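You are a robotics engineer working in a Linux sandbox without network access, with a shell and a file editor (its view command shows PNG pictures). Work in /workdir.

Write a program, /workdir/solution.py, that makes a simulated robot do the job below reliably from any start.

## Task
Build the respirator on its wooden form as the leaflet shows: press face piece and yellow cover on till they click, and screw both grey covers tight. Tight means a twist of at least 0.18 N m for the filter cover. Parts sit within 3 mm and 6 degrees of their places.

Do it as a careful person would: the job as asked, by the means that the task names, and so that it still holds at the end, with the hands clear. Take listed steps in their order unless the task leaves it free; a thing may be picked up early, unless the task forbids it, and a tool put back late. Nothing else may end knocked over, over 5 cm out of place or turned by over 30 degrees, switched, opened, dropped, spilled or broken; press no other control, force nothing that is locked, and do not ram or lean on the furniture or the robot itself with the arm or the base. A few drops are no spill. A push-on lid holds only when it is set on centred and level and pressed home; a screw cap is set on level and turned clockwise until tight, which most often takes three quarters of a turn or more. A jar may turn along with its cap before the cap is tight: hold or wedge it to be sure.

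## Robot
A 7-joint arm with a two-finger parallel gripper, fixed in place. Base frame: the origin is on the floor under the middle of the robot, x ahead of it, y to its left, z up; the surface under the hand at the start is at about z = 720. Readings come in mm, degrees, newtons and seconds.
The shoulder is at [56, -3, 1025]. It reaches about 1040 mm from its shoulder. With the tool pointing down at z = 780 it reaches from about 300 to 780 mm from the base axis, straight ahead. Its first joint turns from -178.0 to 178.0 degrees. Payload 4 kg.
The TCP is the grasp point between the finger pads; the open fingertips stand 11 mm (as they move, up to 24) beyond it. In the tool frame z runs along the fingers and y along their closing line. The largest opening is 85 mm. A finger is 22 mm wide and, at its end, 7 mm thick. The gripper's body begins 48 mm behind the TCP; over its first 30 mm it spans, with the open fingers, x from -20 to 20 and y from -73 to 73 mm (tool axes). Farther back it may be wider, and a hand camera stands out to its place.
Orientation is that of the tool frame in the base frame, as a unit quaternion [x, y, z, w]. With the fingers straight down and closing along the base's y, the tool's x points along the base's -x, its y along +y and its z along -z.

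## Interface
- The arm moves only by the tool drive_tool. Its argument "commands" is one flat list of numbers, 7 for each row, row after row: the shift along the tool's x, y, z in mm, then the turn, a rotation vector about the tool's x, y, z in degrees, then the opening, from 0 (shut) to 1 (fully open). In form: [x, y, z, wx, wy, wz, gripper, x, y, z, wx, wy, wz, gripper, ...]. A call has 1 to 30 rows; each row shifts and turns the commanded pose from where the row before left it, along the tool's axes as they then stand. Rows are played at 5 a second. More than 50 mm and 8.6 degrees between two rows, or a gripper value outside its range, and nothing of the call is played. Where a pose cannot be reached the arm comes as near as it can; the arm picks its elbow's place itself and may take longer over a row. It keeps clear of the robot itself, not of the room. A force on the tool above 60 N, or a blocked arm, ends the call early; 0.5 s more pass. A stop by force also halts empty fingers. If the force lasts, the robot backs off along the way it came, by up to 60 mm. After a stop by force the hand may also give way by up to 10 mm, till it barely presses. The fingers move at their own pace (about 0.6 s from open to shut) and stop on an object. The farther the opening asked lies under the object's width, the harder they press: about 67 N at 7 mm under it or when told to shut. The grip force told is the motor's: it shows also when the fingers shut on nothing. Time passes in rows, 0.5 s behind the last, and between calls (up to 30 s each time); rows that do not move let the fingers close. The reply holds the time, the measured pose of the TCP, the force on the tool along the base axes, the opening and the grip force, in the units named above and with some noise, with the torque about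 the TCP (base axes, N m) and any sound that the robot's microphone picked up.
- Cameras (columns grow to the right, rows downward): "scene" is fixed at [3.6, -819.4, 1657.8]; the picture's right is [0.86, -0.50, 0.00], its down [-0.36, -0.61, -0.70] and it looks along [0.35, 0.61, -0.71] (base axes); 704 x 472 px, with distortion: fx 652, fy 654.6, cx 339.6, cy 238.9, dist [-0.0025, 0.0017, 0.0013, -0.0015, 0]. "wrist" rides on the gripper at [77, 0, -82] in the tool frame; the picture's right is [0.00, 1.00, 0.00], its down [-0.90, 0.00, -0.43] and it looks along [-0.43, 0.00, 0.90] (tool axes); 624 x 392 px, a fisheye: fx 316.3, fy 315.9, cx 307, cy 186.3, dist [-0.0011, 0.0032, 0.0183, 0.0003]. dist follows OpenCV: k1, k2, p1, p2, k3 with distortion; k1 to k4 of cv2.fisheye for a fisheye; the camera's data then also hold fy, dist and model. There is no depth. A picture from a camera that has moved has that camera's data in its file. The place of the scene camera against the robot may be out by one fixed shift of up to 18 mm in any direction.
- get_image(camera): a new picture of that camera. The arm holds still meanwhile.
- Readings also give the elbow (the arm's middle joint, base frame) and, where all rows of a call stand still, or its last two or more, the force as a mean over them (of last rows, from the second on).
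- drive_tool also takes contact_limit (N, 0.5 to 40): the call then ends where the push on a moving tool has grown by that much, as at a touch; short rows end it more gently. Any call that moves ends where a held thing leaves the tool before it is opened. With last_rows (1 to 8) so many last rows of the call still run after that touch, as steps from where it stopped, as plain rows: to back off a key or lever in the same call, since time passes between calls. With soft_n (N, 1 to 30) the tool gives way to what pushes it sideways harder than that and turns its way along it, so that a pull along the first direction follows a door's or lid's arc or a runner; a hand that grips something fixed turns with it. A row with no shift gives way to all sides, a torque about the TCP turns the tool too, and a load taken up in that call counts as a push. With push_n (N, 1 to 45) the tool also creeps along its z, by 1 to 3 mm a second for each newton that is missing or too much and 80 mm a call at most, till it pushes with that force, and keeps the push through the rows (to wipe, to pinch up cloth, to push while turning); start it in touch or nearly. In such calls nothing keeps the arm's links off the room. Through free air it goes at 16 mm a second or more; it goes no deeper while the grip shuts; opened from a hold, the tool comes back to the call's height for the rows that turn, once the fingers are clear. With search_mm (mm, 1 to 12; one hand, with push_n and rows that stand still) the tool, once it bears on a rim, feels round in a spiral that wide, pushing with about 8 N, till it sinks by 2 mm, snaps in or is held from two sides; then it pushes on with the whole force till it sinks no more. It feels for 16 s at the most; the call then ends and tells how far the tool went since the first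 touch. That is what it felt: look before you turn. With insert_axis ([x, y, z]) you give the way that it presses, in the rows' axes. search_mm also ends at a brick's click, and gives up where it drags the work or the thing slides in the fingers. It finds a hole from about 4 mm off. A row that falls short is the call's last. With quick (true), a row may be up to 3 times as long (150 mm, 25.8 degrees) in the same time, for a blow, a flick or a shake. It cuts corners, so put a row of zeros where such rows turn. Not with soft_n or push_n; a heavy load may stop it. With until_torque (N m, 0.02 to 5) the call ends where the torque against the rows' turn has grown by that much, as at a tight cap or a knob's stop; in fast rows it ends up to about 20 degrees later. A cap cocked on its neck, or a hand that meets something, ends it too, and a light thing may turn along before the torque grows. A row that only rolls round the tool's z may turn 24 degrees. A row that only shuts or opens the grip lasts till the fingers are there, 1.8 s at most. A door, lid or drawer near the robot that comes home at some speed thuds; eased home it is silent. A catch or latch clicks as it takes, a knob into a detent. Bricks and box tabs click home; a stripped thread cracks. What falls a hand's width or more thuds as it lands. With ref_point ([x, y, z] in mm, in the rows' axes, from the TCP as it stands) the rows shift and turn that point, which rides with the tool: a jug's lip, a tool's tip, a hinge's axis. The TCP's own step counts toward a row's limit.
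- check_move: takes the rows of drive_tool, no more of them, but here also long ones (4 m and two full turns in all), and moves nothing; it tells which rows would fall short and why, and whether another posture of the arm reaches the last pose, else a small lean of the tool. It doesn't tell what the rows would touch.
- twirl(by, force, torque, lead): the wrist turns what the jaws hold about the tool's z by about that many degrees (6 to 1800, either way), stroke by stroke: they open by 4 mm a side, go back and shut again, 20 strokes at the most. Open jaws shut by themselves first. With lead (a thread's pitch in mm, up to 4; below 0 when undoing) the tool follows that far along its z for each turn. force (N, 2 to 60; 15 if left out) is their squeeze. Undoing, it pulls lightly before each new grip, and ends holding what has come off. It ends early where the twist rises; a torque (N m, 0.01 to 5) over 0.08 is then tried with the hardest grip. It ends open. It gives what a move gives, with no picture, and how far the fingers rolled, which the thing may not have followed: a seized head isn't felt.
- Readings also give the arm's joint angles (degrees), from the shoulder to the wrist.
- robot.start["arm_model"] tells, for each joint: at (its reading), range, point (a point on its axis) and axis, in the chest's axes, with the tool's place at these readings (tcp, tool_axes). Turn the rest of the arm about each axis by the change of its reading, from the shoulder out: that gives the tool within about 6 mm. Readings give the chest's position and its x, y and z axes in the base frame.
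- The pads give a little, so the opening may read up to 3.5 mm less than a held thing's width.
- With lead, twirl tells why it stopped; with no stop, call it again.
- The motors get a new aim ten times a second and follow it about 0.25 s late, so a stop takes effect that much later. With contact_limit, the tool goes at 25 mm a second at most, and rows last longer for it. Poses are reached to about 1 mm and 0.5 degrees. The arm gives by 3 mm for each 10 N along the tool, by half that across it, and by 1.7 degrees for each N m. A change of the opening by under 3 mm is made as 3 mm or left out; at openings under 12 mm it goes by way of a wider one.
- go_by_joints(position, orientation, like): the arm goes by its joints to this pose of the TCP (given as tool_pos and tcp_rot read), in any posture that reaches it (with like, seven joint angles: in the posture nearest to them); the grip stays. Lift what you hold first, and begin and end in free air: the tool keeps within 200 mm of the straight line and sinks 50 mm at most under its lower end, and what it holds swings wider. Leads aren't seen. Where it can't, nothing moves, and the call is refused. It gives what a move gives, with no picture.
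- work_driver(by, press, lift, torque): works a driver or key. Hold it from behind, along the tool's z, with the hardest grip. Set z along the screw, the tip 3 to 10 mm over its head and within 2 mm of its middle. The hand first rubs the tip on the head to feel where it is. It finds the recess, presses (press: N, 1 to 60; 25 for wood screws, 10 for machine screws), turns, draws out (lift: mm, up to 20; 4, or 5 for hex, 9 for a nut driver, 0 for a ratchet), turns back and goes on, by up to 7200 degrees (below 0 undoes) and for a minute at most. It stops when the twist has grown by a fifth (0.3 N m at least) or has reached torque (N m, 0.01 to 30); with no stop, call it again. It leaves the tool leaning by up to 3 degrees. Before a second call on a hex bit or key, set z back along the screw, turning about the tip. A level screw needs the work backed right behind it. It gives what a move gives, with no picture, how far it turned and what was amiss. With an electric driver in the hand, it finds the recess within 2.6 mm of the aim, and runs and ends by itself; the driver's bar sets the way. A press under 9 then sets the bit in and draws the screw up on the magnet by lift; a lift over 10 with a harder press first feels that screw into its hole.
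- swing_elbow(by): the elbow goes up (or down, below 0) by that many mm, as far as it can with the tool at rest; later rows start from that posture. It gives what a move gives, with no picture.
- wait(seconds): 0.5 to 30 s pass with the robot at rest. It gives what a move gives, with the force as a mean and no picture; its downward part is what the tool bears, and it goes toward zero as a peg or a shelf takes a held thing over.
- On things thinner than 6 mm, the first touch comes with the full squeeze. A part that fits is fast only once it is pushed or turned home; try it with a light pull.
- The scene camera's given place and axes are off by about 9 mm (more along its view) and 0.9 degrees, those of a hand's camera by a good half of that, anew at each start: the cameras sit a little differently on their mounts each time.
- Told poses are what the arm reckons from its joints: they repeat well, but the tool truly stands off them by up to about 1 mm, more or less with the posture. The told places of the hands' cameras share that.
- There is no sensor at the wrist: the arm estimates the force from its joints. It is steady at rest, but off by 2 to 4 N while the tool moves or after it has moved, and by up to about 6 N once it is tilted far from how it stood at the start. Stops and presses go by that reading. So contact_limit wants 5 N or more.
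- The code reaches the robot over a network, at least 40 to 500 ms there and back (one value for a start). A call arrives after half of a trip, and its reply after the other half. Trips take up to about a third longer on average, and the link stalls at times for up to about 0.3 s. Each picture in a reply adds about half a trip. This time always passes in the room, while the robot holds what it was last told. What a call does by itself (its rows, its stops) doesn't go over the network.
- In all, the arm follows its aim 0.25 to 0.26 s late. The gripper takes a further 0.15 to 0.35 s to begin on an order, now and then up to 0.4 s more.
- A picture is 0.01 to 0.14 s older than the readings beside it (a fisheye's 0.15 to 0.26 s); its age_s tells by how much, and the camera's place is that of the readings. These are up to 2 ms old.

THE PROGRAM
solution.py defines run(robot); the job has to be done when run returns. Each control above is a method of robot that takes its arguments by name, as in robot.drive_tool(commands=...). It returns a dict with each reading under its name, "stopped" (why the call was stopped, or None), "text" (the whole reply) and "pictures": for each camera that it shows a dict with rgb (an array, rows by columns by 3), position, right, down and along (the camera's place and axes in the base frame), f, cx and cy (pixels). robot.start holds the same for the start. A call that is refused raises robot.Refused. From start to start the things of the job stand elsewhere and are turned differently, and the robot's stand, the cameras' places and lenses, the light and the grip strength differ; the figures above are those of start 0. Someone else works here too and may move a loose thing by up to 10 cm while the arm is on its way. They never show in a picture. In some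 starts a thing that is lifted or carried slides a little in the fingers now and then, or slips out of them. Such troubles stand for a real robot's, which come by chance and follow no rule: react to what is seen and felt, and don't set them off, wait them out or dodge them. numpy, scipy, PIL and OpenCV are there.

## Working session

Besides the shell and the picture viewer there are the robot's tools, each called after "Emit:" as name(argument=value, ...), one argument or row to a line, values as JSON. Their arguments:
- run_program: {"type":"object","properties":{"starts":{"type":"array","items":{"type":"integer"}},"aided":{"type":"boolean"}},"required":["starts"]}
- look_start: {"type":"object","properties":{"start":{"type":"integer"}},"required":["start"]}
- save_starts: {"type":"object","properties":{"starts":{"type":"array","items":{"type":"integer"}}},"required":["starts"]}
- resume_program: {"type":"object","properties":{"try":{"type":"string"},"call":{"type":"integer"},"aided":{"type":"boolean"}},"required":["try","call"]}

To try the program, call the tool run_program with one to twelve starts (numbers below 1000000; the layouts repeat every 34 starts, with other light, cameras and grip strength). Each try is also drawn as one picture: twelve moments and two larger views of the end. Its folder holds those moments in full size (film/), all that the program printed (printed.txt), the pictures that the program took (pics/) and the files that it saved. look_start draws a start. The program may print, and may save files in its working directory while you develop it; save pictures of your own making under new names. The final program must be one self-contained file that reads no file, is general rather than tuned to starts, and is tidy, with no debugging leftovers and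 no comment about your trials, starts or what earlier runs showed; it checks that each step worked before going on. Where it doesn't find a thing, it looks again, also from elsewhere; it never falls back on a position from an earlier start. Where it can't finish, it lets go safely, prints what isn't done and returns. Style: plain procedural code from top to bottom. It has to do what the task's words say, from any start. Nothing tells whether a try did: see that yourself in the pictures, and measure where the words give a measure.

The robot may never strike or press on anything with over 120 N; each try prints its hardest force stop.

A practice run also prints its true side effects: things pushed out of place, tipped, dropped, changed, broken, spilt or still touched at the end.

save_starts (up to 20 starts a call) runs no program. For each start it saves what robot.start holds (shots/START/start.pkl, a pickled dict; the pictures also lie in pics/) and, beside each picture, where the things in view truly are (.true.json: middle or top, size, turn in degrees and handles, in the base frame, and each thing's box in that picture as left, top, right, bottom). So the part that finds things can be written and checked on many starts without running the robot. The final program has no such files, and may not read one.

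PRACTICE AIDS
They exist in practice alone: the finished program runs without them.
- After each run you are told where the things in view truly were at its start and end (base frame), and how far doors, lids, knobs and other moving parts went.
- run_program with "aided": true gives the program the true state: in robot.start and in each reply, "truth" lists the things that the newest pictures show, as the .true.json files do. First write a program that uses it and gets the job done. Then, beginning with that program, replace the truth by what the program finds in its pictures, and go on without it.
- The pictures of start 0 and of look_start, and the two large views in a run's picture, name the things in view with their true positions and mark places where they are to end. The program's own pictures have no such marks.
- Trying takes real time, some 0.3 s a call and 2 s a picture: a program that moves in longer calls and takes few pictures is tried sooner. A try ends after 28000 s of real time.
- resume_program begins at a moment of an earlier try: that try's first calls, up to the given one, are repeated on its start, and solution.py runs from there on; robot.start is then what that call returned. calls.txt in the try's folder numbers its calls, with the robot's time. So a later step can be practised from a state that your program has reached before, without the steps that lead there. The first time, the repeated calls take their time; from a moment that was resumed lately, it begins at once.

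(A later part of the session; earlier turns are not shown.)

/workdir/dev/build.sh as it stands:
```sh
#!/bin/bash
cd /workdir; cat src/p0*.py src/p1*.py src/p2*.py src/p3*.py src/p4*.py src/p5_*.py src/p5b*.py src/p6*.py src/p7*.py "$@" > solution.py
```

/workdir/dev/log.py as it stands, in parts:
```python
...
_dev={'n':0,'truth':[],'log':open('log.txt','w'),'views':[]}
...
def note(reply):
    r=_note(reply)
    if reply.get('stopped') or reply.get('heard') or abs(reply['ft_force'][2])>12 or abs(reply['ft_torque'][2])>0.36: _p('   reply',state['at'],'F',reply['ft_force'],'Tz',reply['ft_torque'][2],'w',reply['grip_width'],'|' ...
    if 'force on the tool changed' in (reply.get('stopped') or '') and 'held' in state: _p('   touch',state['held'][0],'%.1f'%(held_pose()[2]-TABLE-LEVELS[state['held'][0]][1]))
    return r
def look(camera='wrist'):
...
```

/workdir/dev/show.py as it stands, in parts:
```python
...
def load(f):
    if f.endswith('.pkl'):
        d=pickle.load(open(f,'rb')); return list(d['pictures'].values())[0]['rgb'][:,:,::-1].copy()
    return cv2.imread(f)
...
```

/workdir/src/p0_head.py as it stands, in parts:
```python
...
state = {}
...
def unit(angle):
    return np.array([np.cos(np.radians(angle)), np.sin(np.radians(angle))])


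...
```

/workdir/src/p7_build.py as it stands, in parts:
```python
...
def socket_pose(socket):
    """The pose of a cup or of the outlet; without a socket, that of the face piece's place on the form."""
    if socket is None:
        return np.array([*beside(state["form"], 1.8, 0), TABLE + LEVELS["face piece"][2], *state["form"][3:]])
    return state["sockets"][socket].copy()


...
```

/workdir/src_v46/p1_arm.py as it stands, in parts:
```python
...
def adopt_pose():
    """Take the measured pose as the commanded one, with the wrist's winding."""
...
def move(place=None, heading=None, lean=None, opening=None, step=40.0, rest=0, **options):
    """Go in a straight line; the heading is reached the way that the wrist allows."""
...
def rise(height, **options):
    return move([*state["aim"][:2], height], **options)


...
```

```bash
cd /workdir; dev/P 047; dev/L runs/047_start107/log.txt 170 | sed -n 8,130p
```

```text
runs/047_start105/log.txt
runs/047_start87/log.txt
start102: .f .v .v .v .f .f .g .g .y  exam 0 none 0
start103: .f .v .v ..v .f .f .g .g .y  exam 2 none 0
start104: .f .v .t1.5 .v ..v .f .f .g .g .y  exam 0 none 0
start105: .f .v .t2.3 .t3.2 .v .v .f ...f .g ...g .y  exam 1 none 0
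start106: .f .t1.4 .v .v .v .f .f .g .g .y  exam 0 none 0
start107: .f ...v ...v .v .v .f .t8.8 .t7.9 .t8.4 .t8.7 fFALSE .f .g .t1.1 g .y  exam 7 none 2
start108: .f .t1.7 .v .v .v .t9.6 .f .f .g .g ....y  exam 0 none 0
start109: .f .v .v .v .f .t8.7 .t6.3 .t7.9 .t6.6 fFALSE .f .g .g .y  exam 1 none 0
start110: .t1.4 f .v .v .v .f ..f .g .g .y  exam 0 none 0
start84: .f .v .v .v .f .f .g .g .y  exam 1 none 0
start86: .f .v .v .v .f .f .g .g .y  exam 0 none 0
start87: .f .v .v .v .f .f .g .t1.3 g ..y  exam 4 none 0
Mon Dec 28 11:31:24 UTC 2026
 84.8 lower [face piece,None] -> True
 87.7 reply [504.5 433.8 808.7] F [-6.3, -5.5, 20.7] Tz -0.12 w 43.5 | | None []
 90.5 reply [503.7 433.4 807.6] F [-11.3, -10.8, 32.3] Tz -0.18 w 43.5 | | snap []
 93.7 press [] -> True
 100.2 inspect [face piece,None] -> [[504.3 433.6 734.4 45.4 -0.3 -0. ],True]
 100.2 placed truth [501.0, 431.0, 764.0] 0 [733.0, 795.0]
 113.9 width valve disc 6.5 38.8
 119.8 check_hold [{}] -> 1.20
 124.9 probe valve disc 0.50 0.30 [-0.4 0.8] [-0.5, 2.9, 3.3]
 130.3 probe valve disc -0.10 1.70 [0.3 0.1] [-1.2, -0.4, 3.2]
 134.0 probe valve disc -0.10 0.70 [0.2 0.3] [-0.8, 1.1, 0.0]
 135.4 lower [valve disc,0] -> True
 142.4 inspect [valve disc,0] -> [[472.6 464.1 780.7 46.2 0.3 1.6],True]
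 142.4 placed truth [472.0, 463.0, 788.0] 0 [779.0, 797.0]
 156.5 width valve disc 6.8 39.1
 167.2 touch valve disc -59.7
 170.0 set_down [-5.99] -> [642.6 232.9 720. -10.3 0. 0. ]
 179.1 width valve disc 6.8 38.3
 183.3 reply [588.3 309.9 855.5] F [-0.5, 1.7, -1.7] Tz -0.42 w 6.8 | | None []
 184.9 check_hold [{}] -> 0.45
 190.2 probe valve disc 0.16 0.60 [0.3 0. ] [0.1, 0.6, 3.5]
 195.7 probe valve disc -0.34 1.80 [ 0. -0.5] [-2.4, -1.1, 3.9]
 199.5 probe valve disc -0.24 0.40 [-0.1 0.3] [-0.2, 0.0, 1.9]
 200.9 lower [valve disc,1] -> True
 208.2 inspect [valve disc,1] -> [[534.7 403.1 782.6 44.2 -0.2 1.7],False]
 208.2 placed truth [534.0, 402.0, 788.0] 0 [779.0, 797.0]
 235.6 EXAMINE valve disc 34 guess [535.4 403.1 772. ] got (([534.4, 402.1, 790. ]), 'tilt 0') truth ([534.0, 402.0, 788.0], 0)
 235.6 plan_righting [valve disc,[534.4 402.1 781. 0. 0. 0. ],arr,[]] -> [[534.4 402.1 813.2],230.00,0,0.00,30,7]
 250.7 width valve disc 6.8 38.8
 260.6 touch valve disc -58.6
 263.7 set_down [0.00] -> [457.5 267.4 720. -16.1 0. 0. ]
 292.5 EXAMINE valve disc 41 guess [469.7 485.2 760. ] got None truth ([472.0, 463.0, 788.0], 0)
 306.8 EXAMINE valve disc 45 guess [457.2 267.7 712. ] got (([458.2, 268.7, 730. ]), 'tilt 0') truth ([457.0, 268.0, 729.0], 0)
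 306.8 recover [valve disc] -> [458.2 268.7 720. 0. 0. 0. ]
 324.4 width valve disc 6.8 38.6
 330.1 check_hold [{}] -> 0.83
 335.3 probe valve disc 0.40 -0.70 [-0.2 0.6] [0.6, 0.3, 2.1]
 336.7 lower [valve disc,1] -> True
 344.0 inspect [valve disc,1] -> [[534.8 402.7 782.1 45. -0.4 1.9],True]
 344.0 placed truth [534.0, 402.0, 788.0] 0 [779.0, 797.0]
 358.3 width valve disc 6.8 39.0
 364.5 check_hold [{}] -> 2.20
 373.6 touch valve disc -59.4
 376.5 set_down [0.00] -> [332.3 391.6 720. 55.3 0. 0. ]
 405.1 EXAMINE valve disc 60 guess [563.1 401.2 748. ] got None truth ([534.0, 402.0, 788.0], 0)
 418.6 EXAMINE valve disc 64 guess [330.6 391.2 712. ] got (([330.6, 391.2, 730. ]), 'tilt 0') truth ([331.0, 390.0, 729.0], 0)
 418.6 recover [valve disc] -> [330.6 391.2 720. 0. 0. 0. ]
 437.3 width valve disc 6.8 38.2
 442.7 check_hold [{}] -> 1.76
 447.9 probe valve disc 0.10 -0.00 [ 0.1 -0.1] [-2.2, 0.3, 0.9]
 449.4 lower [valve disc,2] -> True
 456.4 inspect [valve disc,2] -> [[467.4 396.5 781.8 45.4 0.2 0.6],True]
 456.4 placed truth [467.0, 396.0, 788.0] 0 [779.0, 797.0]
 465.2 approach [filter,[652.5 320.2 720. 0. 0. 0. ]] RAISES Setback('the filter is not where it was seen')
 492.7 EXAMINE filter 78 guess [650. 228.2 712. ] got (([649. , 230.2, 732. ]), 'tilt 0') truth ([649.0, 230.0, 731.0], 0)
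 492.7 recover [filter] -> [649. 230.2 720. 0. 0. 0. ]
 512.4 width filter 47.5 40.0
 519.2 check_hold [{}] -> 0.90
 523.9 probe filter -0.20 0.50 [0.2 0.4] [0.1, 0.4, 0.4]
 526.2 touch filter 0.4
 526.2 lower [filter,0] -> True
 532.7 inspect [filter,0] -> [[472.5 463.4 784.1 46.2 -1.7 0.1],True]
 532.7 placed truth [472.0, 463.0, 794.0] 0 [783.0, 805.0]
 547.3 width filter 47.5 40.1
 556.3 touch filter -63.4
 559.2 set_down [-5.94] -> [618.1 142.5 720. -5.2 0. 0. ]
 567.7 width filter 47.2 39.5
 574.2 check_hold [{}] -> 3.77
 578.9 probe filter 0.00 0.11 [0. 0.5] [-0.3, 2.1, 1.2]
 580.3 touch filter 8.8
 584.0 probe filter -0.37 0.20 [0.1 0.3] [0.4, 0.4, -1.1]
 585.6 touch filter 7.9
 589.2 probe filter 0.54 -0.09 [0.1 0.3] [1.6, 0.8, 1.5]
 590.7 touch filter 8.4
 594.6 probe filter 0.33 -0.29 [0.6 0.4] [1.1, -1.1, 0.8]
 596.1 touch filter 8.7
 596.1 lower [filter,1] -> False
 605.8 touch filter -64.0
 608.6 set_down [-2.91] -> [457.8 268. 720. 19.6 0. 0. ]
 636.5 EXAMINE filter 95 guess [459.4 269.8 712. ] got (([460.4, 269.8, 731. ]), 'tilt 0') truth ([460.0, 269.0, 731.0], 0)
 636.5 recover [filter] -> [460.4 269.8 720. 0. 0. 0. ]
 655.1 width filter 47.2 40.2
 659.2 check_hold [{}] -> 1.18
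 663.9 probe filter 0.00 -0.00 [-0.2 0. ] [1.4, 0.0, 0.6]
 666.2 touch filter 0.9
 666.2 lower [filter,1] -> True
 672.9 inspect [filter,1] -> [[534.7 402.6 784.5 45. 0.1 -0.4],True]
 672.9 placed truth [534.0, 402.0, 794.0] 0 [783.0, 805.0]
 686.5 width grey cover 59.1 39.8
 693.0 check_hold [{}] -> 0.98
 697.7 probe grey cover 0.10 0.20 [0.4 0.8] [0.5, 4.1, -0.2]
 698.9 lower [grey cover,0] -> True
 769.9 reply [472.9 464.5 806. ] F [-1.5, 1.2, -2.1] Tz -0.14 w 72.9 | t at the wrist rose to the torque asked for | None ['fingers rolled: 720.0']
 769.9 twirl [900] -> 720.00
 775.7 reply [472.9 464.6 806.3] F [-1.4, 1.0, -2.0] Tz 0.4 w 59.1 | | None []
 778.5 screw [0] -> True
 781.9 inspect [grey cover,0] -> [[473. 465.2 785.3 46.2 0.6 -1.1],True]
 781.9 placed truth [472.0, 464.0, 796.0] 0 [784.0, 808.0]
 795.8 width grey cover 59.1 39.3
 801.9 check_hold [{}] -> 0.90
 806.7 probe grey cover 0.10 -0.40 [0.7 0. ] [2.9, 0.7, -1.9]
 808.2 touch grey cover 1.1
 808.2 lower [grey cover,1] -> True
 869.4 reply [535.3 401.8 810.8] F [1.2, 0.3, -1.9] Tz -0.27 w 73.2 | t at the wrist rose to the torque asked for | None ['fingers rolled: 691.0']
 869.4 twirl [900] -> 691.00
 876.2 screw [1] -> True
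 882.7 inspect [grey cover,1] -> [[535.1 402.6 785.6 45. 1. -0.5],True]
 882.7 placed truth [534.0, 402.0, 796.0] 0 [784.0, 808.0]
 897.2 width yellow cover 38.1 39.5
 908.0 touch yellow cover -60.9
 910.9 set_down [-5.96] -> [378. 552.1 720. 14.7 0. 0. ]
 919.7 width yellow cover 38.3 39.5
 926.1 check_hold [{}] -> 0.75
 931.2 probe yellow cover 0.39 -0.10 [ 0.1 -0.1] [0.4, -0.5, -0.2]
 933.2 touch yellow cover 0.4
 933.2 lower [yellow cover,2] -> True
 936.0 reply [466.7 396.7 808.7] F [-6.0, -5.9, 21.9] Tz -0.05 w 38.3 | | snap []
 939.2 press [] -> True
 945.9 inspect [yellow cover,2] -> [[468. 397.5 780.5 45.4 1.2 -2.1],True]
 945.9 placed truth [466.0, 396.0, 790.0] 0 [779.0, 801.0]
```

```bash
cd /workdir; dev/L runs/047_start109/log.txt 170 | grep -n -A50 "width filter" | head -70
```

```text
33: 237.4 width filter 47.2 41.7
34- 243.5 check_hold [{}] -> 0.74
35- 248.6 probe filter 0.30 0.10 [-0. -0.2] [-0.2, -0.6, 0.0]
36- 250.8 lower [filter,0] -> True
37- 258.5 inspect [filter,0] -> [[473.1 321.5 782.9 44.7 0.1 1.5],True]
38- 258.5 placed truth [473.0, 323.0, 794.0] 0 [783.0, 805.0]
39: 274.4 width filter 47.2 42.0
40- 280.8 check_hold [{}] -> 0.76
41- 285.9 probe filter -0.30 0.90 [-0. 0.5] [-0.3, -0.5, 0.6]
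42- 287.5 touch filter 8.7
43- 291.4 probe filter 0.10 -0.00 [-0.2 0.3] [0.2, 0.2, -0.1]
44- 293.3 touch filter 6.3
45- 297.4 probe filter 0.50 -0.10 [0.1 0.1] [-0.9, -0.7, 0.4]
46- 299.2 touch filter 7.9
47- 303.1 probe filter 0.30 -0.40 [-0.2 0.1] [0.1, -0.1, -0.2]
48- 304.8 touch filter 6.6
49- 304.8 lower [filter,1] -> False
50- 315.0 touch filter -60.8
51- 318.0 set_down [0.00] -> [567.7 143.5 720. -9.5 0. 0. ]
52- 346.8 EXAMINE filter 48 guess [567.9 144.4 712. ] got (([568.9, 144.4, 731. ]), 'tilt 0') truth ([569.0, 145.0, 731.0], 0)
53- 346.8 recover [filter] -> [568.9 144.4 720. 0. 0. 0. ]
54: 369.1 width filter 47.7 41.8
55- 374.2 check_hold [{}] -> 1.10
56- 379.3 probe filter 0.10 -0.30 [-0.2 -0.5] [0.1, -0.3, 0.1]
57- 381.9 touch filter -0.4
58- 381.9 lower [filter,1] -> True
59- 389.3 inspect [filter,1] -> [[535.6 258.7 782.8 45.1 -0.5 1.1],True]
60- 389.3 placed truth [535.0, 260.0, 794.0] 0 [783.0, 805.0]
61- 404.9 width grey cover 59.2 41.5
62- 412.0 check_hold [{}] -> 0.81
63- 414.1 reply [472.9 321.2 824. ] F [0.4, -0.3, -0.2] Tz 0.39 w 59.2 | | None []
64- 417.2 probe grey cover 0.10 0.20 [ 0. -0.2] [0.5, 0.8, 0.2]
65- 418.5 lower [grey cover,0] -> True
66- 480.8 reply [472.7 322.8 816.6] F [-1.1, -1.4, -1.0] Tz 0.11 w 72.9 | t at the wrist rose to the torque asked for | None ['fingers rolled: 711.0']
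67- 480.8 twirl [900] -> 711.00
68- 484.3 reply [472.6 322.9 817. ] F [-0.6, -0.9, -1.3] Tz 0.42 w 59.2 | | None []
69- 485.6 reply [472.6 323. 817. ] F [-0.1, -1.2, -0.8] Tz 0.45 w 59.2 | | None []
70- 487.0 reply [472.6 323. 817. ] F [-0.3, -1.1, -0.5] Tz 0.61 w 59.2 | | None []
71- 490.0 screw [0] -> True
72- 496.9 inspect [grey cover,0] -> [[473.2 321.1 784.3 44.7 0.4 -0.4],True]
73- 496.9 placed truth [472.0, 322.0, 796.0] 0 [784.0, 808.0]
74- 513.5 width grey cover 59.2 41.9
75- 523.1 touch grey cover -70.9
76- 526.2 set_down [-11.99] -> [682.4 69. 720. -6.8 0. 0. ]
77- 536.4 width grey cover 59.2 41.4
78- 542.9 check_hold [{}] -> 0.64
79- 548.0 probe grey cover -0.36 0.20 [-0.1 0. ] [0.2, -0.3, -0.4]
80- 549.3 lower [grey cover,1] -> True
81- 611.4 reply [535.6 259.8 817.4] F [-0.6, -1.2, -0.5] Tz 0.12 w 73.3 | t at the wrist rose to the torque asked for | None ['fingers rolled: 712.0']
82- 611.4 twirl [900] -> 712.00
83- 616.3 reply [535.6 260.1 817.7] F [0.3, -0.8, -1.8] Tz 0.51 w 59.2 | | None []
84- 619.3 screw [1] -> True
85- 626.2 inspect [grey cover,1] -> [[535.6 259.6 784.1 45.1 0.4 -0.2],True]
86- 626.2 placed truth [535.0, 261.0, 796.0] 0 [784.0, 808.0]
87- 642.4 width yellow cover 38.4 41.0
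88- 652.0 touch yellow cover -60.6
89- 655.1 set_down [-6.03] -> [683.1 69.2 720. -11.9 0. 0. ]
90- 662.7 reply [683.1 69.1 749.8] F [-1.7, -0.4, -0.9] Tz 0.41 w 56.1 | | None []
91- 664.8 width yellow cover 38.4 41.8
92- 671.9 check_hold [{}] -> 0.52
93- 677.4 probe yellow cover -0.01 -0.20 [0.3 0.3] [0.0, -0.9, 0.6]
94- 679.1 lower [yellow cover,2] -> True
95- 682.0 reply [467.8 254.2 809.6] F [-3.8, -3.9, 21.3] Tz 0.0 w 38.0 | | None []
96- 685.0 reply [468.4 254.8 800.7] F [-5.6, -4.2, 32.5] Tz 0.1 w 38.0 | | snap []
97- 688.3 press [] -> True
98- 695.5 inspect [yellow cover,2] -> [[467.9 253.5 779.5 44.9 0.9 -0. ],True]
99- 695.5 placed truth [467.0, 254.0, 790.0] 0 [779.0, 801.0]
```

```bash
cd /workdir; for s in 105 87; do echo == $s; grep -n -B7 -A9 "| pop" runs/047_start$s/log.txt | grep -v "   fit" | cut -c1-190; done
```

```text
== 105
169- 446.7 grip [grey cover,[736.3 146.1 720. 0. 0. 0. ],[736.3 146.1 744.9],192.23,59.30] -> None
170- 446.7    width grey cover 59.2 55.1
171- 452.8    held truth [534.0, 259.0, 834.0] 0 [822.0, 846.0] believed [533.1 258.2 822.5  32.9  -0.1   0.2]
173- 452.8 check_hold [{}] -> 1.94
174- 457.3    probe grey cover -0.10 1.00 [0.8 0.1] [2.2, 1.3, 3.5]
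175- 460.9    probe grey cover 0.30 2.70 [-0.1  0.2] [-3.1, -0.7, 5.8]
176: 464.6    reply [532.9 259.3 816.5] F [-0.4, 0.0, 0.4] Tz 0.04 w 59.2 |  | pop []
177- 464.6    probe grey cover 0.60 -0.90 [ 0.2 -0.1] [-0.4, 0.0, 0.4]
178- 466.2    reply [532.8 259.5 815.2] F [-0.2, 0.1, 1.3] Tz 0.05 w 59.2 | in row 3: the force on the tool changed by as much as was asked | None []
179- 466.2    touch grey cover -0.2
180- 466.2 lower [grey cover,1] -> True
181- 528.6    reply [534.2 258.8 812.4] F [-0.9, 0.8, 1.1] Tz -0.1 w 72.8 | t at the wrist rose to the torque asked for | None ['fingers rolled: 712.0']
182- 528.6 twirl [900] -> 712.00
183- 537.7 screw [1] -> True
185- 544.0 inspect [grey cover,1] -> [[534.7 259. 785. 43.7 1.1 -0.3],True]
== 87
226- 809.5    found grey cover [88] [691.7 161.9   0. ] truth [[692.0, 162.0]]
227- 809.5 approach [grey cover,[692. 163.2 720. 0. 0. 0. ]] -> [691.7 161.9 720. 0. 0. 0. ]
228- 815.9 grip [grey cover,[691.7 161.9 720. 0. 0. 0. ],[691.7 161.9 744.9],194.38,59.30] -> None
229- 815.9    width grey cover 59.3 56.0
230- 823.4    held truth [570.0, 367.0, 834.0] 0 [822.0, 846.0] believed [569.2 367.1 822.2  30.6   0.1  -0.1]
232- 823.4 check_hold [{}] -> 0.52
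233: 829.7    reply [570.3 367.6 817. ] F [1.5, 0.6, -2.8] Tz -0.06 w 59.3 |  | pop []
234- 829.7    probe grey cover 0.30 -0.20 [0.5 0.5] [1.5, 0.6, -2.8]
235- 831.4    reply [570.4 367.2 816.8] F [0.5, -1.7, 0.1] Tz -0.03 w 59.3 | in row 3: the force on the tool changed by as much as was asked | None []
236- 831.4    touch grey cover 1.3
237- 831.4 lower [grey cover,1] -> True
238- 894.6    reply [569.4 365.5 812.1] F [0.4, -0.3, 0.6] Tz -0.17 w 73.7 | t at the wrist rose to the torque asked for | None ['fingers rolled: 692.0']
239- 894.6 twirl [900] -> 692.00
240- 906.4 screw [1] -> True
242- 914.1 inspect [grey cover,1] -> [[569.5 366.3 785.7 45.2 0.8 0.2],True]
```

```bash
cd /workdir; grep -v "   fit" runs/047_start109/log.txt | awk '$1>279 && $1<306 || $1>373 && $1<390' | cut -c1-200; echo; grep -v "   fit" runs/047_start107/log.txt | awk '$1>573 && $1<597 || $1>658 && $1<673' | cut -c1-200; echo;  grep -v "   fit" runs/047_start108/log.txt | grep -B4 -A6 "touch filter 9.6" | cut -c1-200
```

```text
 280.8    held truth [534.0, 260.0, 834.0] 0 [822.0, 845.0] believed [535.  259.7 822.3  39.6   0.1  -0.2]
 280.8 check_hold [{}] -> 0.76
 285.9    probe filter -0.30 0.90 [-0.   0.5] [-0.3, -0.5, 0.6]
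 287.5    reply [535.1 259.9 826.5] F [0.2, 0.2, 0.1] Tz 0.04 w 47.2 | in row 4: the force on the tool changed by as much as was asked | None []
 287.5    touch filter 8.7
 291.4    probe filter 0.10 -0.00 [-0.2  0.3] [0.2, 0.2, -0.1]
 293.3    reply [534.2 259.1 824.1] F [0.0, 0.6, 0.4] Tz 0.29 w 47.2 | in row 6: the force on the tool changed by as much as was asked | None []
 293.3    touch filter 6.3
 297.4    probe filter 0.50 -0.10 [0.1 0.1] [-0.9, -0.7, 0.4]
 299.2    reply [535.5 260.3 825.7] F [0.1, -1.1, 0.1] Tz 0.26 w 47.2 | in row 5: the force on the tool changed by as much as was asked | None []
 299.2    touch filter 7.9
 303.1    probe filter 0.30 -0.40 [-0.2  0.1] [0.1, -0.1, -0.2]
 304.8    reply [534.3 259.2 824.4] F [-0.1, 0.2, -0.8] Tz 0.21 w 47.2 | in row 5: the force on the tool changed by as much as was asked | None []
 304.8    touch filter 6.6
 304.8 lower [filter,1] -> False
 304.8 free_spot [0.00] -> [[567.6 144. ],175.83]
 374.2    held truth [536.0, 260.0, 834.0] 0 [823.0, 845.0] believed [535.2 259.5 822.5  78.9   0.1  -0.2]
 374.2 check_hold [{}] -> 1.10
 379.3    probe filter 0.10 -0.30 [-0.2 -0.5] [0.1, -0.3, 0.1]
 381.9    reply [535.7 259.3 817.5] F [-0.6, -0.5, 0.3] Tz 0.31 w 47.7 | in row 7: the force on the tool changed by as much as was asked | None []
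 381.9    touch filter -0.4
 381.9 lower [filter,1] -> True
 389.3 inspect [filter,1] -> [[535.6 258.7 782.8 45.1 -0.5 1.1],True]
 389.3    placed truth [535.0, 260.0, 794.0] 0 [783.0, 805.0]
 389.3 build [filter,1] -> None

 574.2    held truth [534.0, 402.0, 833.0] 0 [822.0, 844.0] believed [534.2 402.1 821.7  30.7  -0.    0.1]
 574.2 check_hold [{}] -> 3.77
 578.9    probe filter 0.00 0.11 [0.  0.5] [-0.3, 2.1, 1.2]
 580.3    reply [535.4 403.4 829. ] F [-1.5, 1.1, 0.8] Tz -0.18 w 47.2 | in row 4: the force on the tool changed by as much as was asked | None []
 580.3    touch filter 8.8
 584.0    probe filter -0.37 0.20 [0.1 0.3] [0.4, 0.4, -1.1]
 585.6    reply [534.8 402.8 828.1] F [1.4, 0.7, -0.9] Tz -0.07 w 47.2 | in row 5: the force on the tool changed by as much as was asked | None []
 585.6    touch filter 7.9
 589.2    probe filter 0.54 -0.09 [0.1 0.3] [1.6, 0.8, 1.5]
 590.7    reply [536.1 403.6 828.6] F [1.2, -0.7, 1.8] Tz -0.14 w 47.2 | in row 4: the force on the tool changed by as much as was asked | None []
 590.7    touch filter 8.4
 594.6    probe filter 0.33 -0.29 [0.6 0.4] [1.1, -1.1, 0.8]
 596.1    reply [535.  403.6 828.9] F [0.5, -0.5, 0.6] Tz -0.17 w 47.2 | in row 5: the force on the tool changed by as much as was asked | None []
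 596.1    touch filter 8.7
 596.1 lower [filter,1] -> False
 596.1 free_spot [-2.91] -> [[457.5 267.3],213.91]
 659.2    held truth [533.0, 401.0, 833.0] 0 [822.0, 844.0] believed [534.5 401.8 822.   11.6  -0.1  -0.1]
 659.2 check_hold [{}] -> 1.18
 663.9    probe filter 0.00 -0.00 [-0.2  0. ] [1.4, 0.0, 0.6]
 666.2    reply [534.3 402.2 818.6] F [0.2, 1.0, 1.0] Tz 0.02 w 47.2 | in row 7: the force on the tool changed by as much as was asked | None []
 666.2    touch filter 0.9
 666.2 lower [filter,1] -> True
 672.9 inspect [filter,1] -> [[534.7 402.6 784.5 45. 0.1 -0.4],True]
 672.9    placed truth [534.0, 402.0, 794.0] 0 [783.0, 805.0]
 672.9 build [filter,1] -> None

 223.3    held truth [508.0, 285.0, 833.0] 0 [822.0, 844.0] believed [508.  286.  822.2  26.7   0.   -0.1]
 223.3 check_hold [{}] -> 1.58
 227.7    probe filter 0.00 0.90 [0.4 0.1] [-0.6, 1.3, 2.7]
 229.0    reply [508.3 287.6 827.9] F [0.0, 1.1, 1.0] Tz -0.09 w 48.0 | in row 4: the force on the tool changed by as much as was asked | None []
 229.0    touch filter 9.6
 232.3    probe filter 0.30 0.00 [0.1 0. ] [-0.7, 0.3, 0.5]
 234.4    reply [507.7 286.8 818. ] F [-0.6, -0.8, 2.7] Tz -0.09 w 48.0 | in row 7: the force on the tool changed by as much as was asked | None []
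 234.4    touch filter -0.3
 234.4 lower [filter,0] -> True
 240.7 inspect [filter,0] -> [[507.5 285.9 783.4 44.9 -0.5 0.5],True]
 240.7    placed truth [507.0, 286.0, 794.0] 0 [783.0, 805.0]
```

```bash
cd /workdir; cat > dev/t19.py <<'E'
import glob,re,pickle,numpy as np,os
np.set_printoptions(precision=2,suppress=True,linewidth=200)
num=lambda s:np.array([float(x) for x in re.findall(r'-?\d+\.?\d*',s)])
R={}
for d in sorted(glob.glob('runs/04[5-9]_start*')+glob.glob('runs/05*_start*')):
    L=open(d+'/log.txt').read().splitlines(); cur=None
    for i,l in enumerate(L):
        if 'held truth' in l:
            t=num(l.split('truth')[1].split(']')[0]); b=num(l.split('believed')[1]); cur=dict(t=t,b=b,fits=[],probes=[])
        elif cur is None: continue
        elif '   fit' in l and 'n' not in cur and 'chk' not in cur:
            cur['n']=int(num(l.split('view')[1].split(']')[0])[0]); cur['d']=num(l.split(' d ')[1].split(']')[0])
        elif 'check_hold' in l: cur['chk']=float(l.split()[-1])
        elif 'probe' in l:
            cur['kind']=' '.join(l.split()[2:4]) if l.split()[2]!='filter' else 'filter'; cur['probes'].append(num(l.split('probe')[1]))
        elif ' lower ' in l: cur['sock']=l.split(',')[1].split(']')[0]; cur['ok']=l.endswith('True')
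        elif 'placed truth' in l and cur.get('ok') and cur['sock']!='None':
            p=num(l.split('truth')[1].split(']')[0]); st=pickle.load(open(d+'/v%03d.pkl'%(cur['n']+1),'rb')); s=st['st']['sockets'][int(cur['sock'])]
            a=np.radians(s[3]); M=np.array([[np.cos(a),np.sin(a)],[-np.sin(a),np.cos(a)]])
            v=pickle.load(open(d+'/v%03d.pkl'%cur['n'],'rb'))
            _,pl,ax=st['st']['held'] if st['st']['held'] else (0,None,0)
            R.setdefault(cur['kind'],[]).append(dict(run=d[5:],sock=int(cur['sock']),M=M,t=cur['t'],b=cur['b'],d=cur['d'],p=p,s=s,pr=cur['probes'],axes=v['hand'][1],chk=cur['chk']))
            cur=None
GL={"valve disc": (-0.75, 0, 0), "filter": (1.3, 0, -1.5),"grey cover": (0.8, 0, -1.1), "yellow cover": (1.2, 0, -1.4)}
for k,A in R.items():
    rows=[]
    for r in A:
        M=r['M']; est=r['b'][:3]+r['d'][:3]-r['axes']@GL[k]
        e2=M@(r['t'][:2]-est[:2]); e2b=M@(r['t'][:2]-r['b'][:2]); e3=M@(r['p'][:2]-r['s'][:2]); e1=M@r['pr'][0][2:4]
        rows.append([*e1,*e2,*e2b,*e3,*(e1+e2-e3),*(e1+e2b-e3),r['pr'][0][1],r['sock'],r['chk']])
    rows=np.array(rows); rows=rows[rows[:,-1]<4]; print(k,len(rows),' e1 e2 e2blind e3 total totalblind lag'); print(' mean',rows.mean(0)[:13]); print(' std ',rows.std(0)[:13])
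    for s in (0,1,2):
        if (rows[:,13]==s).any(): print('  sock',s,rows[rows[:,13]==s].mean(0)[:13])
    if k in('grey cover','filter'): print(rows[rows[:,12]>0.6])
E
python3 dev/t19.py
```

```text
valve disc 97  e1 e2 e2blind e3 total totalblind lag
 mean [ 0.14  0.02  0.12  0.38  0.76  0.05  0.26  0.28  0.01  0.13  0.65 -0.2   0.15]
 std  [0.27 0.25 0.53 0.71 0.55 0.56 0.64 0.73 0.54 0.55 0.64 0.79 0.67]
  sock 0 [ 0.1   0.09  0.26  0.28  0.89 -0.16  0.26  0.55  0.1  -0.19  0.72 -0.62 -0.01]
  sock 1 [ 0.14  0.01  0.08  0.43  0.67  0.19  0.33  0.03 -0.11  0.41  0.48  0.17  0.06]
  sock 2 [ 0.19 -0.02  0.04  0.43  0.74  0.12  0.17  0.26  0.05  0.15  0.75 -0.16  0.4 ]
filter 64  e1 e2 e2blind e3 total totalblind lag
 mean [ 0.1  -0.04  0.14  0.26  0.19 -0.04  0.45  0.34 -0.2  -0.11 -0.15 -0.42  0.19]
 std  [0.25 0.24 0.55 0.68 0.66 0.56 0.57 0.67 0.62 0.51 0.67 0.69 0.5 ]
  sock 0 [ 0.11 -0.01  0.17  0.31  0.18 -0.03  0.52  0.43 -0.23 -0.14 -0.22 -0.48  0.09]
  sock 1 [ 0.09 -0.06  0.12  0.21  0.2  -0.06  0.38  0.24 -0.17 -0.09 -0.09 -0.36  0.28]
[[ 0.21  0.07  0.45  0.27  0.28  0.14  0.07  0.41  0.6  -0.07  0.42 -0.2   1.1   1.    0.63]
 [ 0.78 -0.35  0.24  0.07  0.28 -0.28  0.26 -0.71  0.75  0.43  0.8   0.08  0.7   1.    0.7 ]
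 [ 0.2  -0.3  -0.32  1.89 -0.41  1.4   0.78  1.3  -0.9   0.3  -0.99 -0.2   0.7   0.    0.9 ]
 [ 0.35  0.07 -0.82 -0.99 -0.64 -0.64 -1.43 -0.99  0.96  0.07  1.15  0.43  1.8   1.    0.9 ]
 [ 0.42  0.14  0.38  0.35  0.78  0.21  1.41  1.4  -0.61 -0.91 -0.21 -1.04  0.8   0.    0.99]
 [ 0.57  0.28  0.17  0.    0.28 -0.    0.92  0.28 -0.18  0.01 -0.07  0.01  0.8   1.    1.11]
 [ 0.36 -0.35  1.    1.15  1.85 -0.53  1.67  0.66 -0.32  0.15  0.54 -1.53  1.7   1.    1.86]
 [ 0.35 -0.21  0.16  0.57 -0.71 -0.71 -1.21  0.37  1.73 -0.02  0.85 -1.29  0.9   0.    1.58]
 [ 0.57 -0.14 -0.26 -0.01 -0.14 -0.28  0.05  0.22  0.26 -0.36  0.38 -0.64  2.    1.    0.79]]
grey cover 64  e1 e2 e2blind e3 total totalblind lag
 mean [ 0.12 -0.14  0.07  0.38  0.28 -0.05  0.17  0.29  0.02 -0.05  0.23 -0.48 -0.03]
 std  [0.27 0.26 0.57 0.62 0.64 0.49 0.59 0.66 0.65 0.42 0.72 0.65 0.54]
  sock 0 [ 0.14 -0.07  0.01  0.41  0.17 -0.02  0.31  0.46 -0.16 -0.12  0.   -0.55 -0.06]
  sock 1 [ 0.1  -0.21  0.14  0.35  0.39 -0.08  0.03  0.11  0.21  0.03  0.46 -0.4   0.  ]
[[ 0.21 -0.07  0.38 -0.14  1.2  -0.08  0.9  -0.3  -0.31  0.08  0.51  0.15  0.7   0.    0.87]
 [ 0.42 -0.29 -0.27 -0.92  0.07 -0.78 -0.01 -0.88  0.16 -0.32  0.49 -0.18  1.9   1.    0.43]
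 [ 0.21 -0.21  0.59  1.48  0.85  0.84  0.28  0.81  0.53  0.46  0.79 -0.18  0.7   1.    0.71]
 [ 0.14  0.43  0.23  0.42  0.7   0.43  0.18  0.96  0.19 -0.11  0.66 -0.1   0.7   0.    0.53]
 [ 0.65 -0.48  0.69  1.78  1.2  -0.04  1.67  0.66 -0.33  0.64  0.18 -1.18  1.    1.    1.94]]
yellow cover 32  e1 e2 e2blind e3 total totalblind lag
 mean [ 0.11  0.07  0.28  0.38  0.16 -0.03  0.34  0.67  0.06 -0.22 -0.07 -0.63  0.33]
 std  [0.24 0.25 0.53 0.72 0.58 0.63 0.57 0.68 0.53 0.67 0.65 0.78 0.69]
  sock 2 [ 0.11  0.07  0.28  0.38  0.16 -0.03  0.34  0.67  0.06 -0.22 -0.07 -0.63  0.33]
```

```bash
cd /workdir; for f in $(grep -l "| pop" runs/*/log.txt); do echo "== $f $(grep -m1 'width face' $f | awk '{print $NF}') snapF $(grep -m1 '| snap' $f | sed 's/.*F \[//; s/\].*//')"; grep -v "   fit" $f | grep -B3 -A1 "| pop" | cut -c1-150 | sed -E 's/ +/ /g'; done
```

```text
== runs/036_start38/log.txt 40.2 snapF -7.8, -9.6, 30.6
 386.4 check_hold [{}] -> 1.42
 390.7 reply [438.3 429.1 819.8] F [-0.2, -1.7, -1.0] Tz -0.25 w 58.9 | in row 11: the force on the tool changed by as much as was asked | None []
 390.7 touch grey cover 2.3
 408.1 reply [435.8 428.9 817. ] F [7.1, 2.1, 7.5] Tz -0.18 w 58.9 | | pop []
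 408.1 lower [grey cover,0] -> True
== runs/036_start40/log.txt 49.5 snapF -11.7, -8.4, 32.5
 413.5 check_hold [{}] -> 1.24
 418.3 reply [571.3 226.5 818.2] F [-0.7, -0.5, -0.2] Tz -0.15 w 59.2 | in row 11: the force on the tool changed by as much as was asked | None []
 418.3 touch grey cover 2.0
 428.1 reply [570. 223.6 816.8] F [-0.3, 0.4, -0.6] Tz -0.1 w 59.2 | in row 5: it sank and bears again, or is held from two sides | pop []
 428.1 lower [grey cover,1] -> True
== runs/047_start105/log.txt 54.7 snapF -12.9, -11.7, 43.6
 452.8 check_hold [{}] -> 1.94
 457.3 probe grey cover -0.10 1.00 [0.8 0.1] [2.2, 1.3, 3.5]
 460.9 probe grey cover 0.30 2.70 [-0.1 0.2] [-3.1, -0.7, 5.8]
 464.6 reply [532.9 259.3 816.5] F [-0.4, 0.0, 0.4] Tz 0.04 w 59.2 | | pop []
 464.6 probe grey cover 0.60 -0.90 [ 0.2 -0.1] [-0.4, 0.0, 0.4]
== runs/047_start87/log.txt 57.0 snapF -16.4, -15.2, 42.2
 815.9 width grey cover 59.3 56.0
 823.4 held truth [570.0, 367.0, 834.0] 0 [822.0, 846.0] believed [569.2 367.1 822.2 30.6 0.1 -0.1]
 823.4 check_hold [{}] -> 0.52
 829.7 reply [570.3 367.6 817. ] F [1.5, 0.6, -2.8] Tz -0.06 w 59.3 | | pop []
 829.7 probe grey cover 0.30 -0.20 [0.5 0.5] [1.5, 0.6, -2.8]
```

```bash
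cd /workdir; cat dev/res.py; echo ------; cat dev/res2.py; echo -----; awk '{print}' runs/047_start87/calls.txt | grep -n " 82[0-9]\.\| 83[0-2]\." | cut -c1-220; ls runs/047_start87 | tail -32 | tr '\n' ' '
```

```text
def run(robot):
    state.clear()
    state.update(robot=robot, heard=[],opening=85,popped=False)
    note(robot.start)
    src,n,steps=open('/workdir/dev/res.txt').read().strip().split(',')
    state.update({k:v for k,v in pickle.load(open('/workdir/runs/%s/v%03d.pkl'%(src,int(n)),'rb'))['st'].items() if v is not None})
    state.pop('held',None)
    adopt_pose()
    try:
        for kind,socket in STEPS[len(state['built']):][:int(steps)]:
            build(kind,socket)
            if state['popped']: press_face()
        go_home(); print('done')
    except Exception: traceback.print_exc()
------

def run(robot):
    state.clear()
    state.update(robot=robot, heard=[],opening=44,popped=False)
    note(robot.start)
    state.update({k:v for k,v in pickle.load(open('/workdir/runs/039_start51/v035.pkl','rb'))['st'].items() if v is not None})
    state.update(width=47.5,give=2.5)
    adopt_pose()
    print(move(opening=0,rest=5)['text'])
    def T(tag):
        v=look(); t=min([t for t in _dev['truth'] if 'pleated' in t['name']],key=lambda t:np.linalg.norm(np.array(t['centre'])-state['at']))
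        print(tag,state['at'],state['reply']['ft_force'],state['reply']['ft_torque'],state['reply']['grip_width'],t['centre'],t['foot_top_z'],t['tilt']); return v
    print(check_hold(T('start')),held_pose())
    target=socket_pose(0); print(target)
    carry([*target[:2],TABLE+80],step=5,rest=1)
    for left in np.arange(-1.5,1.6,0.5):
        row=[]
        for ahead in np.arange(-1.5,1.6,0.5):
            carry([*held_pose()[:2], TABLE + 74.3 + 3], step=5)
            row.append('O' if enters(beside(target,ahead,left),74.3) else '.')
        print(left,''.join(row))
        carry([*held_pose()[:2], TABLE + 74.3 + 3], step=5); T('after')
    print(lower('filter',0)); T('end')
-----
416:416 821.4 s drive_tool
417:417 823.4 s drive_tool
418:418 823.8 s get_image
419:419 826.0 s drive_tool
420:420 827.7 s drive_tool
421:421 829.7 s drive_tool
422:422 831.4 s drive_tool
v065.pkl v066.pkl v067.pkl v068.pkl v069.pkl v070.pkl v071.pkl v072.pkl v073.pkl v074.pkl v075.pkl v076.pkl v077.pkl v078.pkl v079.pkl v080.pkl v081.pkl v082.pkl v083.pkl v084.pkl v085.pkl v086.pkl v087.pkl v088.pkl v089.pkl v090.pkl v091.pkl v092.pkl v093.pkl v094.pkl v095.pkl v096.pkl 
```

```bash
cd /workdir; cat > dev/res2.py <<'E'

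def run(robot):
    state.clear()
    state.update(robot=robot, heard=[],opening=0,popped=False)
    note(robot.start)
    state.update({k:v for k,v in pickle.load(open('/workdir/runs/047_start87/v090.pkl','rb'))['st'].items() if v is not None})
    state.update(width=59.3,give=2.5)
    adopt_pose()
    def T(tag):
        v=look(); print(tag,[(t['name'][-6:],t['centre'],t['tilt']) for t in _dev['truth'] if ('filter cover' in t['name'] or 'face' in t['name']) and np.linalg.norm(np.array(t['centre'])-state['at'])<70])
    print(state['at'],socket_pose(1),state['heading']); T('start')
    z0=state['at'][2]
    for k in range(1,13):
        r=rise(z0-0.5*k,rest=2); print('foot %.1f'%(75.8-0.5*k),np.round(state['at']-state['aim'],1),r['ft_force'],r['ft_torque'],state['heard'])
    T('end')
E
dev/build.sh dev/log.py dev/res2.py
```

```text
(no output)
```

Emit:
resume_program(
  try="047_start87",
  call=420,
  aided=true,
)

```text
start 87: the program ran to its end; ended at 848 s after 14 calls; force stops 0; side effects: rp cover1 is still touched; picture: runs/048_start87/film.png
truly, at the start (base frame, mm): valve disc middle [206.0, 605.0, 729.0], turned 129.0 degrees; valve disc middle [655.0, 479.0, 729.0], turned -117.0 degrees; valve disc middle [589.0, 520.0, 729.0], turned -153.0 degrees; pleated filter middle [452.0, 260.0, 731.0], turned 120.0 degrees; pleated filter middle [374.0, 284.0, 731.0], turned -134.0 degrees; respirator face piece middle [373.0, 535.0, 751.0], turned -161.0 degrees; filter cover middle [573.0, 129.0, 732.0], turned 82.0 degrees; filter cover middle [692.0, 162.0, 732.0], turned 102.0 degrees; outlet cover middle [677.0, 322.0, 731.0], turned 170.0 degrees
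truly, at the end (base frame, mm): valve disc middle [503.0, 361.0, 788.0], turned 98.0 degrees; valve disc middle [570.0, 367.0, 788.0], turned -161.0 degrees; pleated filter middle [508.0, 429.0, 794.0], turned 142.0 degrees; pleated filter middle [570.0, 367.0, 794.0], turned -118.0 degrees; respirator face piece middle [537.0, 395.0, 764.0], turned -45.0 degrees; filter cover middle [508.0, 429.0, 796.0], turned 167.0 degrees; filter cover middle [570.0, 367.0, 803.0], turned 133.0 degrees; outlet cover middle [677.0, 322.0, 731.0], turned 170.0 degrees; respirator leaflet middle [774.0, 577.0, 853.0], turned -39.0 degrees; glove pack middle [771.0, 92.0, 739.0], turned 44.0 degrees; thermometer box middle [841.0, 21.0, 740.0], turned 46.0 degrees
truly, parts that move: brown carton left bottom flap turns from 90 (shut) to 0 (open) degrees: 0 at the start, 0 to 0 on the way, 0 at the end; brown carton left wall turns from 90 (shut) to 0 (open) degrees: 2 at the start, 2 to 2 on the way, 2 at the end; brown carton left top flap turns from 90 (shut) to 0 (open) degrees: 0 at the start, 0 to 0 on the way, 0 at the end
[569.3 367.2 821. ] [569.8 367.  733.   45.2   0.    0. ] 225.02806323670106
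start [(' cover', [570.0, 367.0, 808.0], 0)]
foot 75.3 [ 0.4  0.1 -0.5] [0.0, -1.0, -1.1] [0.18, 0.07, -0.09] []
foot 74.8 [0.5 0.1 0.1] [0.0, -1.2, -1.1] [0.22, 0.07, -0.09] []
foot 74.3 [ 0.3 -0.  -0.6] [-0.7, -0.2, -0.2] [0.07, -0.08, -0.08] []
foot 73.8 [ 0.4 -0.  -0. ] [-0.6, -0.1, -0.2] [0.06, -0.07, -0.09] []
foot 73.3 [ 0.1  0.2 -0.8] [0.1, 1.8, -0.3] [-0.2, 0.02, -0.13] []
foot 72.8 [ 0.1  0.2 -0.1] [0.1, 1.6, -0.5] [-0.18, 0.02, -0.12] []
foot 72.3 [ 0.2 -0.3 -1.1] [-0.1, -2.1, -1.9] [-0.16, -0.04, -0.02] []
foot 71.8 [ 0.4 -0.2 -0.8] [2.0, 0.4, -0.5] [-0.25, 0.27, -0.19] []
foot 71.3 [ 0.4 -0.2 -0.1] [1.7, 0.0, -0.7] [-0.23, 0.25, -0.19] []
foot 70.8 [ 0.6 -0.1  0.1] [1.4, -0.4, 1.7] [-0.13, 0.21, -0.13] []
foot 70.3 [ 0.6 -0.1  0.6] [1.2, -0.5, 3.2] [-0.12, 0.21, -0.12] []
foot 69.8 [ 0.6 -0.1  1.1] [1.2, -0.4, 3.5] [-0.07, 0.19, -0.12] []
end [(' piece', [537.0, 395.0, 764.0], 0), (' cover', [570.0, 367.0, 803.0], 1)]
```

```bash
cd /workdir; cat > dev/res2.py <<'E'

def run(robot):
    state.clear()
    state.update(robot=robot, heard=[],opening=0,popped=False)
    note(robot.start)
    state.update({k:v for k,v in pickle.load(open('/workdir/runs/047_start87/v090.pkl','rb'))['st'].items() if v is not None})
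    state.update(width=59.3,give=2.5)
    adopt_pose()
    def T(tag):
        v=look(); print(tag,[(t['name'][-6:],t['centre'],t['tilt']) for t in _dev['truth'] if ('filter cover' in t['name'] or 'face' in t['name']) and np.linalg.norm(np.array(t['centre'])-state['at'])<70])
    z0=820.7; c=np.array([569.6,366.9])
    for rad in (0.5,1.0,1.5,2.0):
      for a in range(0,360,45):
        p=c+rad*unit(a)
        rise(z0+2); move([*p,z0],rest=2); l0=state['at'][2]-z0; b=state['at'][:2]-c
        r=rise(z0-3.7,step=2,rest=2); print(rad,a,b,state['at'][:2]-c,'%.1f %.1f'%(l0,state['at'][2]-z0+3.7),r['ft_force'],state['heard'])
        if state['popped']: return T('end')
    T('end')
E
dev/build.sh dev/log.py dev/res2.py
```

```text
(no output)
```

Emit:
resume_program(
  try="047_start87",
  call=420,
  aided=true,
)

```text
start 87: the program ran to its end; ended at 922 s after 64 calls; force stops 0; side effects: rp cover1 is still touched; picture: runs/049_start87/film.png
truly, at the start (base frame, mm): valve disc middle [206.0, 605.0, 729.0], turned 129.0 degrees; valve disc middle [655.0, 479.0, 729.0], turned -117.0 degrees; valve disc middle [589.0, 520.0, 729.0], turned -153.0 degrees; pleated filter middle [452.0, 260.0, 731.0], turned 120.0 degrees; pleated filter middle [374.0, 284.0, 731.0], turned -134.0 degrees; respirator face piece middle [373.0, 535.0, 751.0], turned -161.0 degrees; filter cover middle [573.0, 129.0, 732.0], turned 82.0 degrees; filter cover middle [692.0, 162.0, 732.0], turned 102.0 degrees; outlet cover middle [677.0, 322.0, 731.0], turned 170.0 degrees
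truly, at the end (base frame, mm): valve disc middle [502.0, 361.0, 788.0], turned 98.0 degrees; valve disc middle [570.0, 366.0, 788.0], turned -164.0 degrees; pleated filter middle [507.0, 430.0, 794.0], turned 142.0 degrees; pleated filter middle [570.0, 366.0, 794.0], turned -120.0 degrees; respirator face piece middle [536.0, 396.0, 764.0], turned -45.0 degrees; filter cover middle [507.0, 429.0, 796.0], turned 167.0 degrees; filter cover middle [569.0, 367.0, 805.0], turned 133.0 degrees; outlet cover middle [677.0, 322.0, 731.0], turned 170.0 degrees; respirator leaflet middle [774.0, 577.0, 853.0], turned -39.0 degrees; glove pack middle [771.0, 92.0, 739.0], turned 44.0 degrees; thermometer box middle [841.0, 21.0, 740.0], turned 46.0 degrees
0.5 0 [1.  0.7] [1.1 0.7] -0.6 2.6 [-1.9, -2.0, 4.6] []
0.5 45 [0.9 0.4] [0.7 0.6] -0.5 2.2 [-1.6, -1.2, 3.8] []
0.5 90 [0.7 0.3] [ 0.2 -0.3] -1.0 -1.7 [1.4, -1.9, -3.8] []
0.5 135 [0.2 0.6] [0.3 0.3] -0.3 -0.3 [-0.6, -0.8, -2.3] []
0.5 180 [0.4 0.2] [-0.1  0. ] -0.1 -0.6 [0.7, 0.8, 0.6] []
0.5 225 [-0.1  0.1] [ 0.4 -0.4] -1.0 -0.3 [0.3, 0.4, -0.2] []
0.5 270 [ 0.6 -0.6] [ 0.5 -0.3] -0.4 -1.4 [1.2, 2.0, -1.2] []
0.5 315 [-0.3 -0.9] [-0.2 -0.9] -3.8 -0.3 [1.6, 0.5, 5.3] []
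1.0 0 [-0.5 -0.9] [-0.3 -0.8] -3.0 0.4 [-2.6, 0.1, 8.8] []
1.0 45 [-0.4 -0.8] [-0.3 -0.5] -0.8 1.9 [-1.9, -0.6, 1.5] []
1.0 90 [0.3 0.6] [0.7 0.7] 1.6 4.6 [1.9, -0.3, 6.0] []
1.0 135 [-0.2  0.3] [-0.1  0.3] 0.7 4.3 [-0.6, -1.2, 6.6] []
1.0 180 [-0.9 -0.5] [-0.6 -0.8] 0.5 0.3 [1.4, -0.8, 0.1] []
1.0 225 [-0.9 -1.1] [-0.7 -1. ] 0.2 0.8 [0.0, 1.1, 1.9] []
1.0 270 [ 0.  -0.9] [-0.4 -1. ] 0.2 -0.0 [0.1, -1.0, 0.0] []
1.0 315 [ 0.8 -0.9] [ 1.2 -0.9] 0.2 4.0 [-2.0, -1.6, 8.1] []
1.5 0 [2.  0.3] [2.1 0.3] 0.5 4.1 [0.8, -0.1, 3.7] []
1.5 45 [1.3 1.1] [1.6 1.3] 0.7 4.0 [1.1, -1.5, 4.9] []
1.5 90 [0.1 0.9] [0.5 1.2] 1.0 3.9 [-0.3, 0.8, 5.3] []
1.5 135 [-1.   1.1] [-0.8  1.3] 0.5 3.8 [0.5, -0.2, 2.9] []
1.5 180 [-1.2 -0.3] [-1.1 -0.1] 0.6 0.7 [0.3, -0.8, -1.1] ['heard: pop']
end [(' piece', [536.0, 396.0, 764.0], 0), (' cover', [569.0, 367.0, 805.0], 2)]
```

```bash
cd /workdir; cat > dev/res2.py <<'E'

def run(robot):
    state.clear()
    state.update(robot=robot, heard=[],opening=0,popped=False)
    note(robot.start)
    state.update({k:v for k,v in pickle.load(open('/workdir/runs/047_start87/v090.pkl','rb'))['st'].items() if v is not None})
    state.update(width=59.3,give=2.5)
    adopt_pose()
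    def T(tag):
        v=look(); print(tag,[(t['name'][-6:],t['centre'],t['tilt']) for t in _dev['truth'] if ('filter cover' in t['name'] or 'face' in t['name']) and np.linalg.norm(np.array(t['centre'])-state['at'])<70])
    z0=820.7; c=np.array([569.3,366.4])
    for depth in (1.0,1.6,2.2,2.8):
      print('depth',depth)
      for a in range(0,360,45):
        p=c+0.6*unit(a)
        move([*p,z0],rest=2); l0=state['at'][2]-z0
        r=rise(z0-1.5-depth,step=2,rest=2); at=state['at'].copy(); rise(z0+1.5,rest=2)
        print(a,at[:2]-c,'%.1f foot %.1f up %.1f'%(l0,at[2]-z0+75.8,state['at'][2]-z0-1.5),r['ft_force'],state['heard'] or '')
        if state['popped']: return T('end')
    T('end')
E
dev/build.sh dev/log.py dev/res2.py
```

```text
(no output)
```

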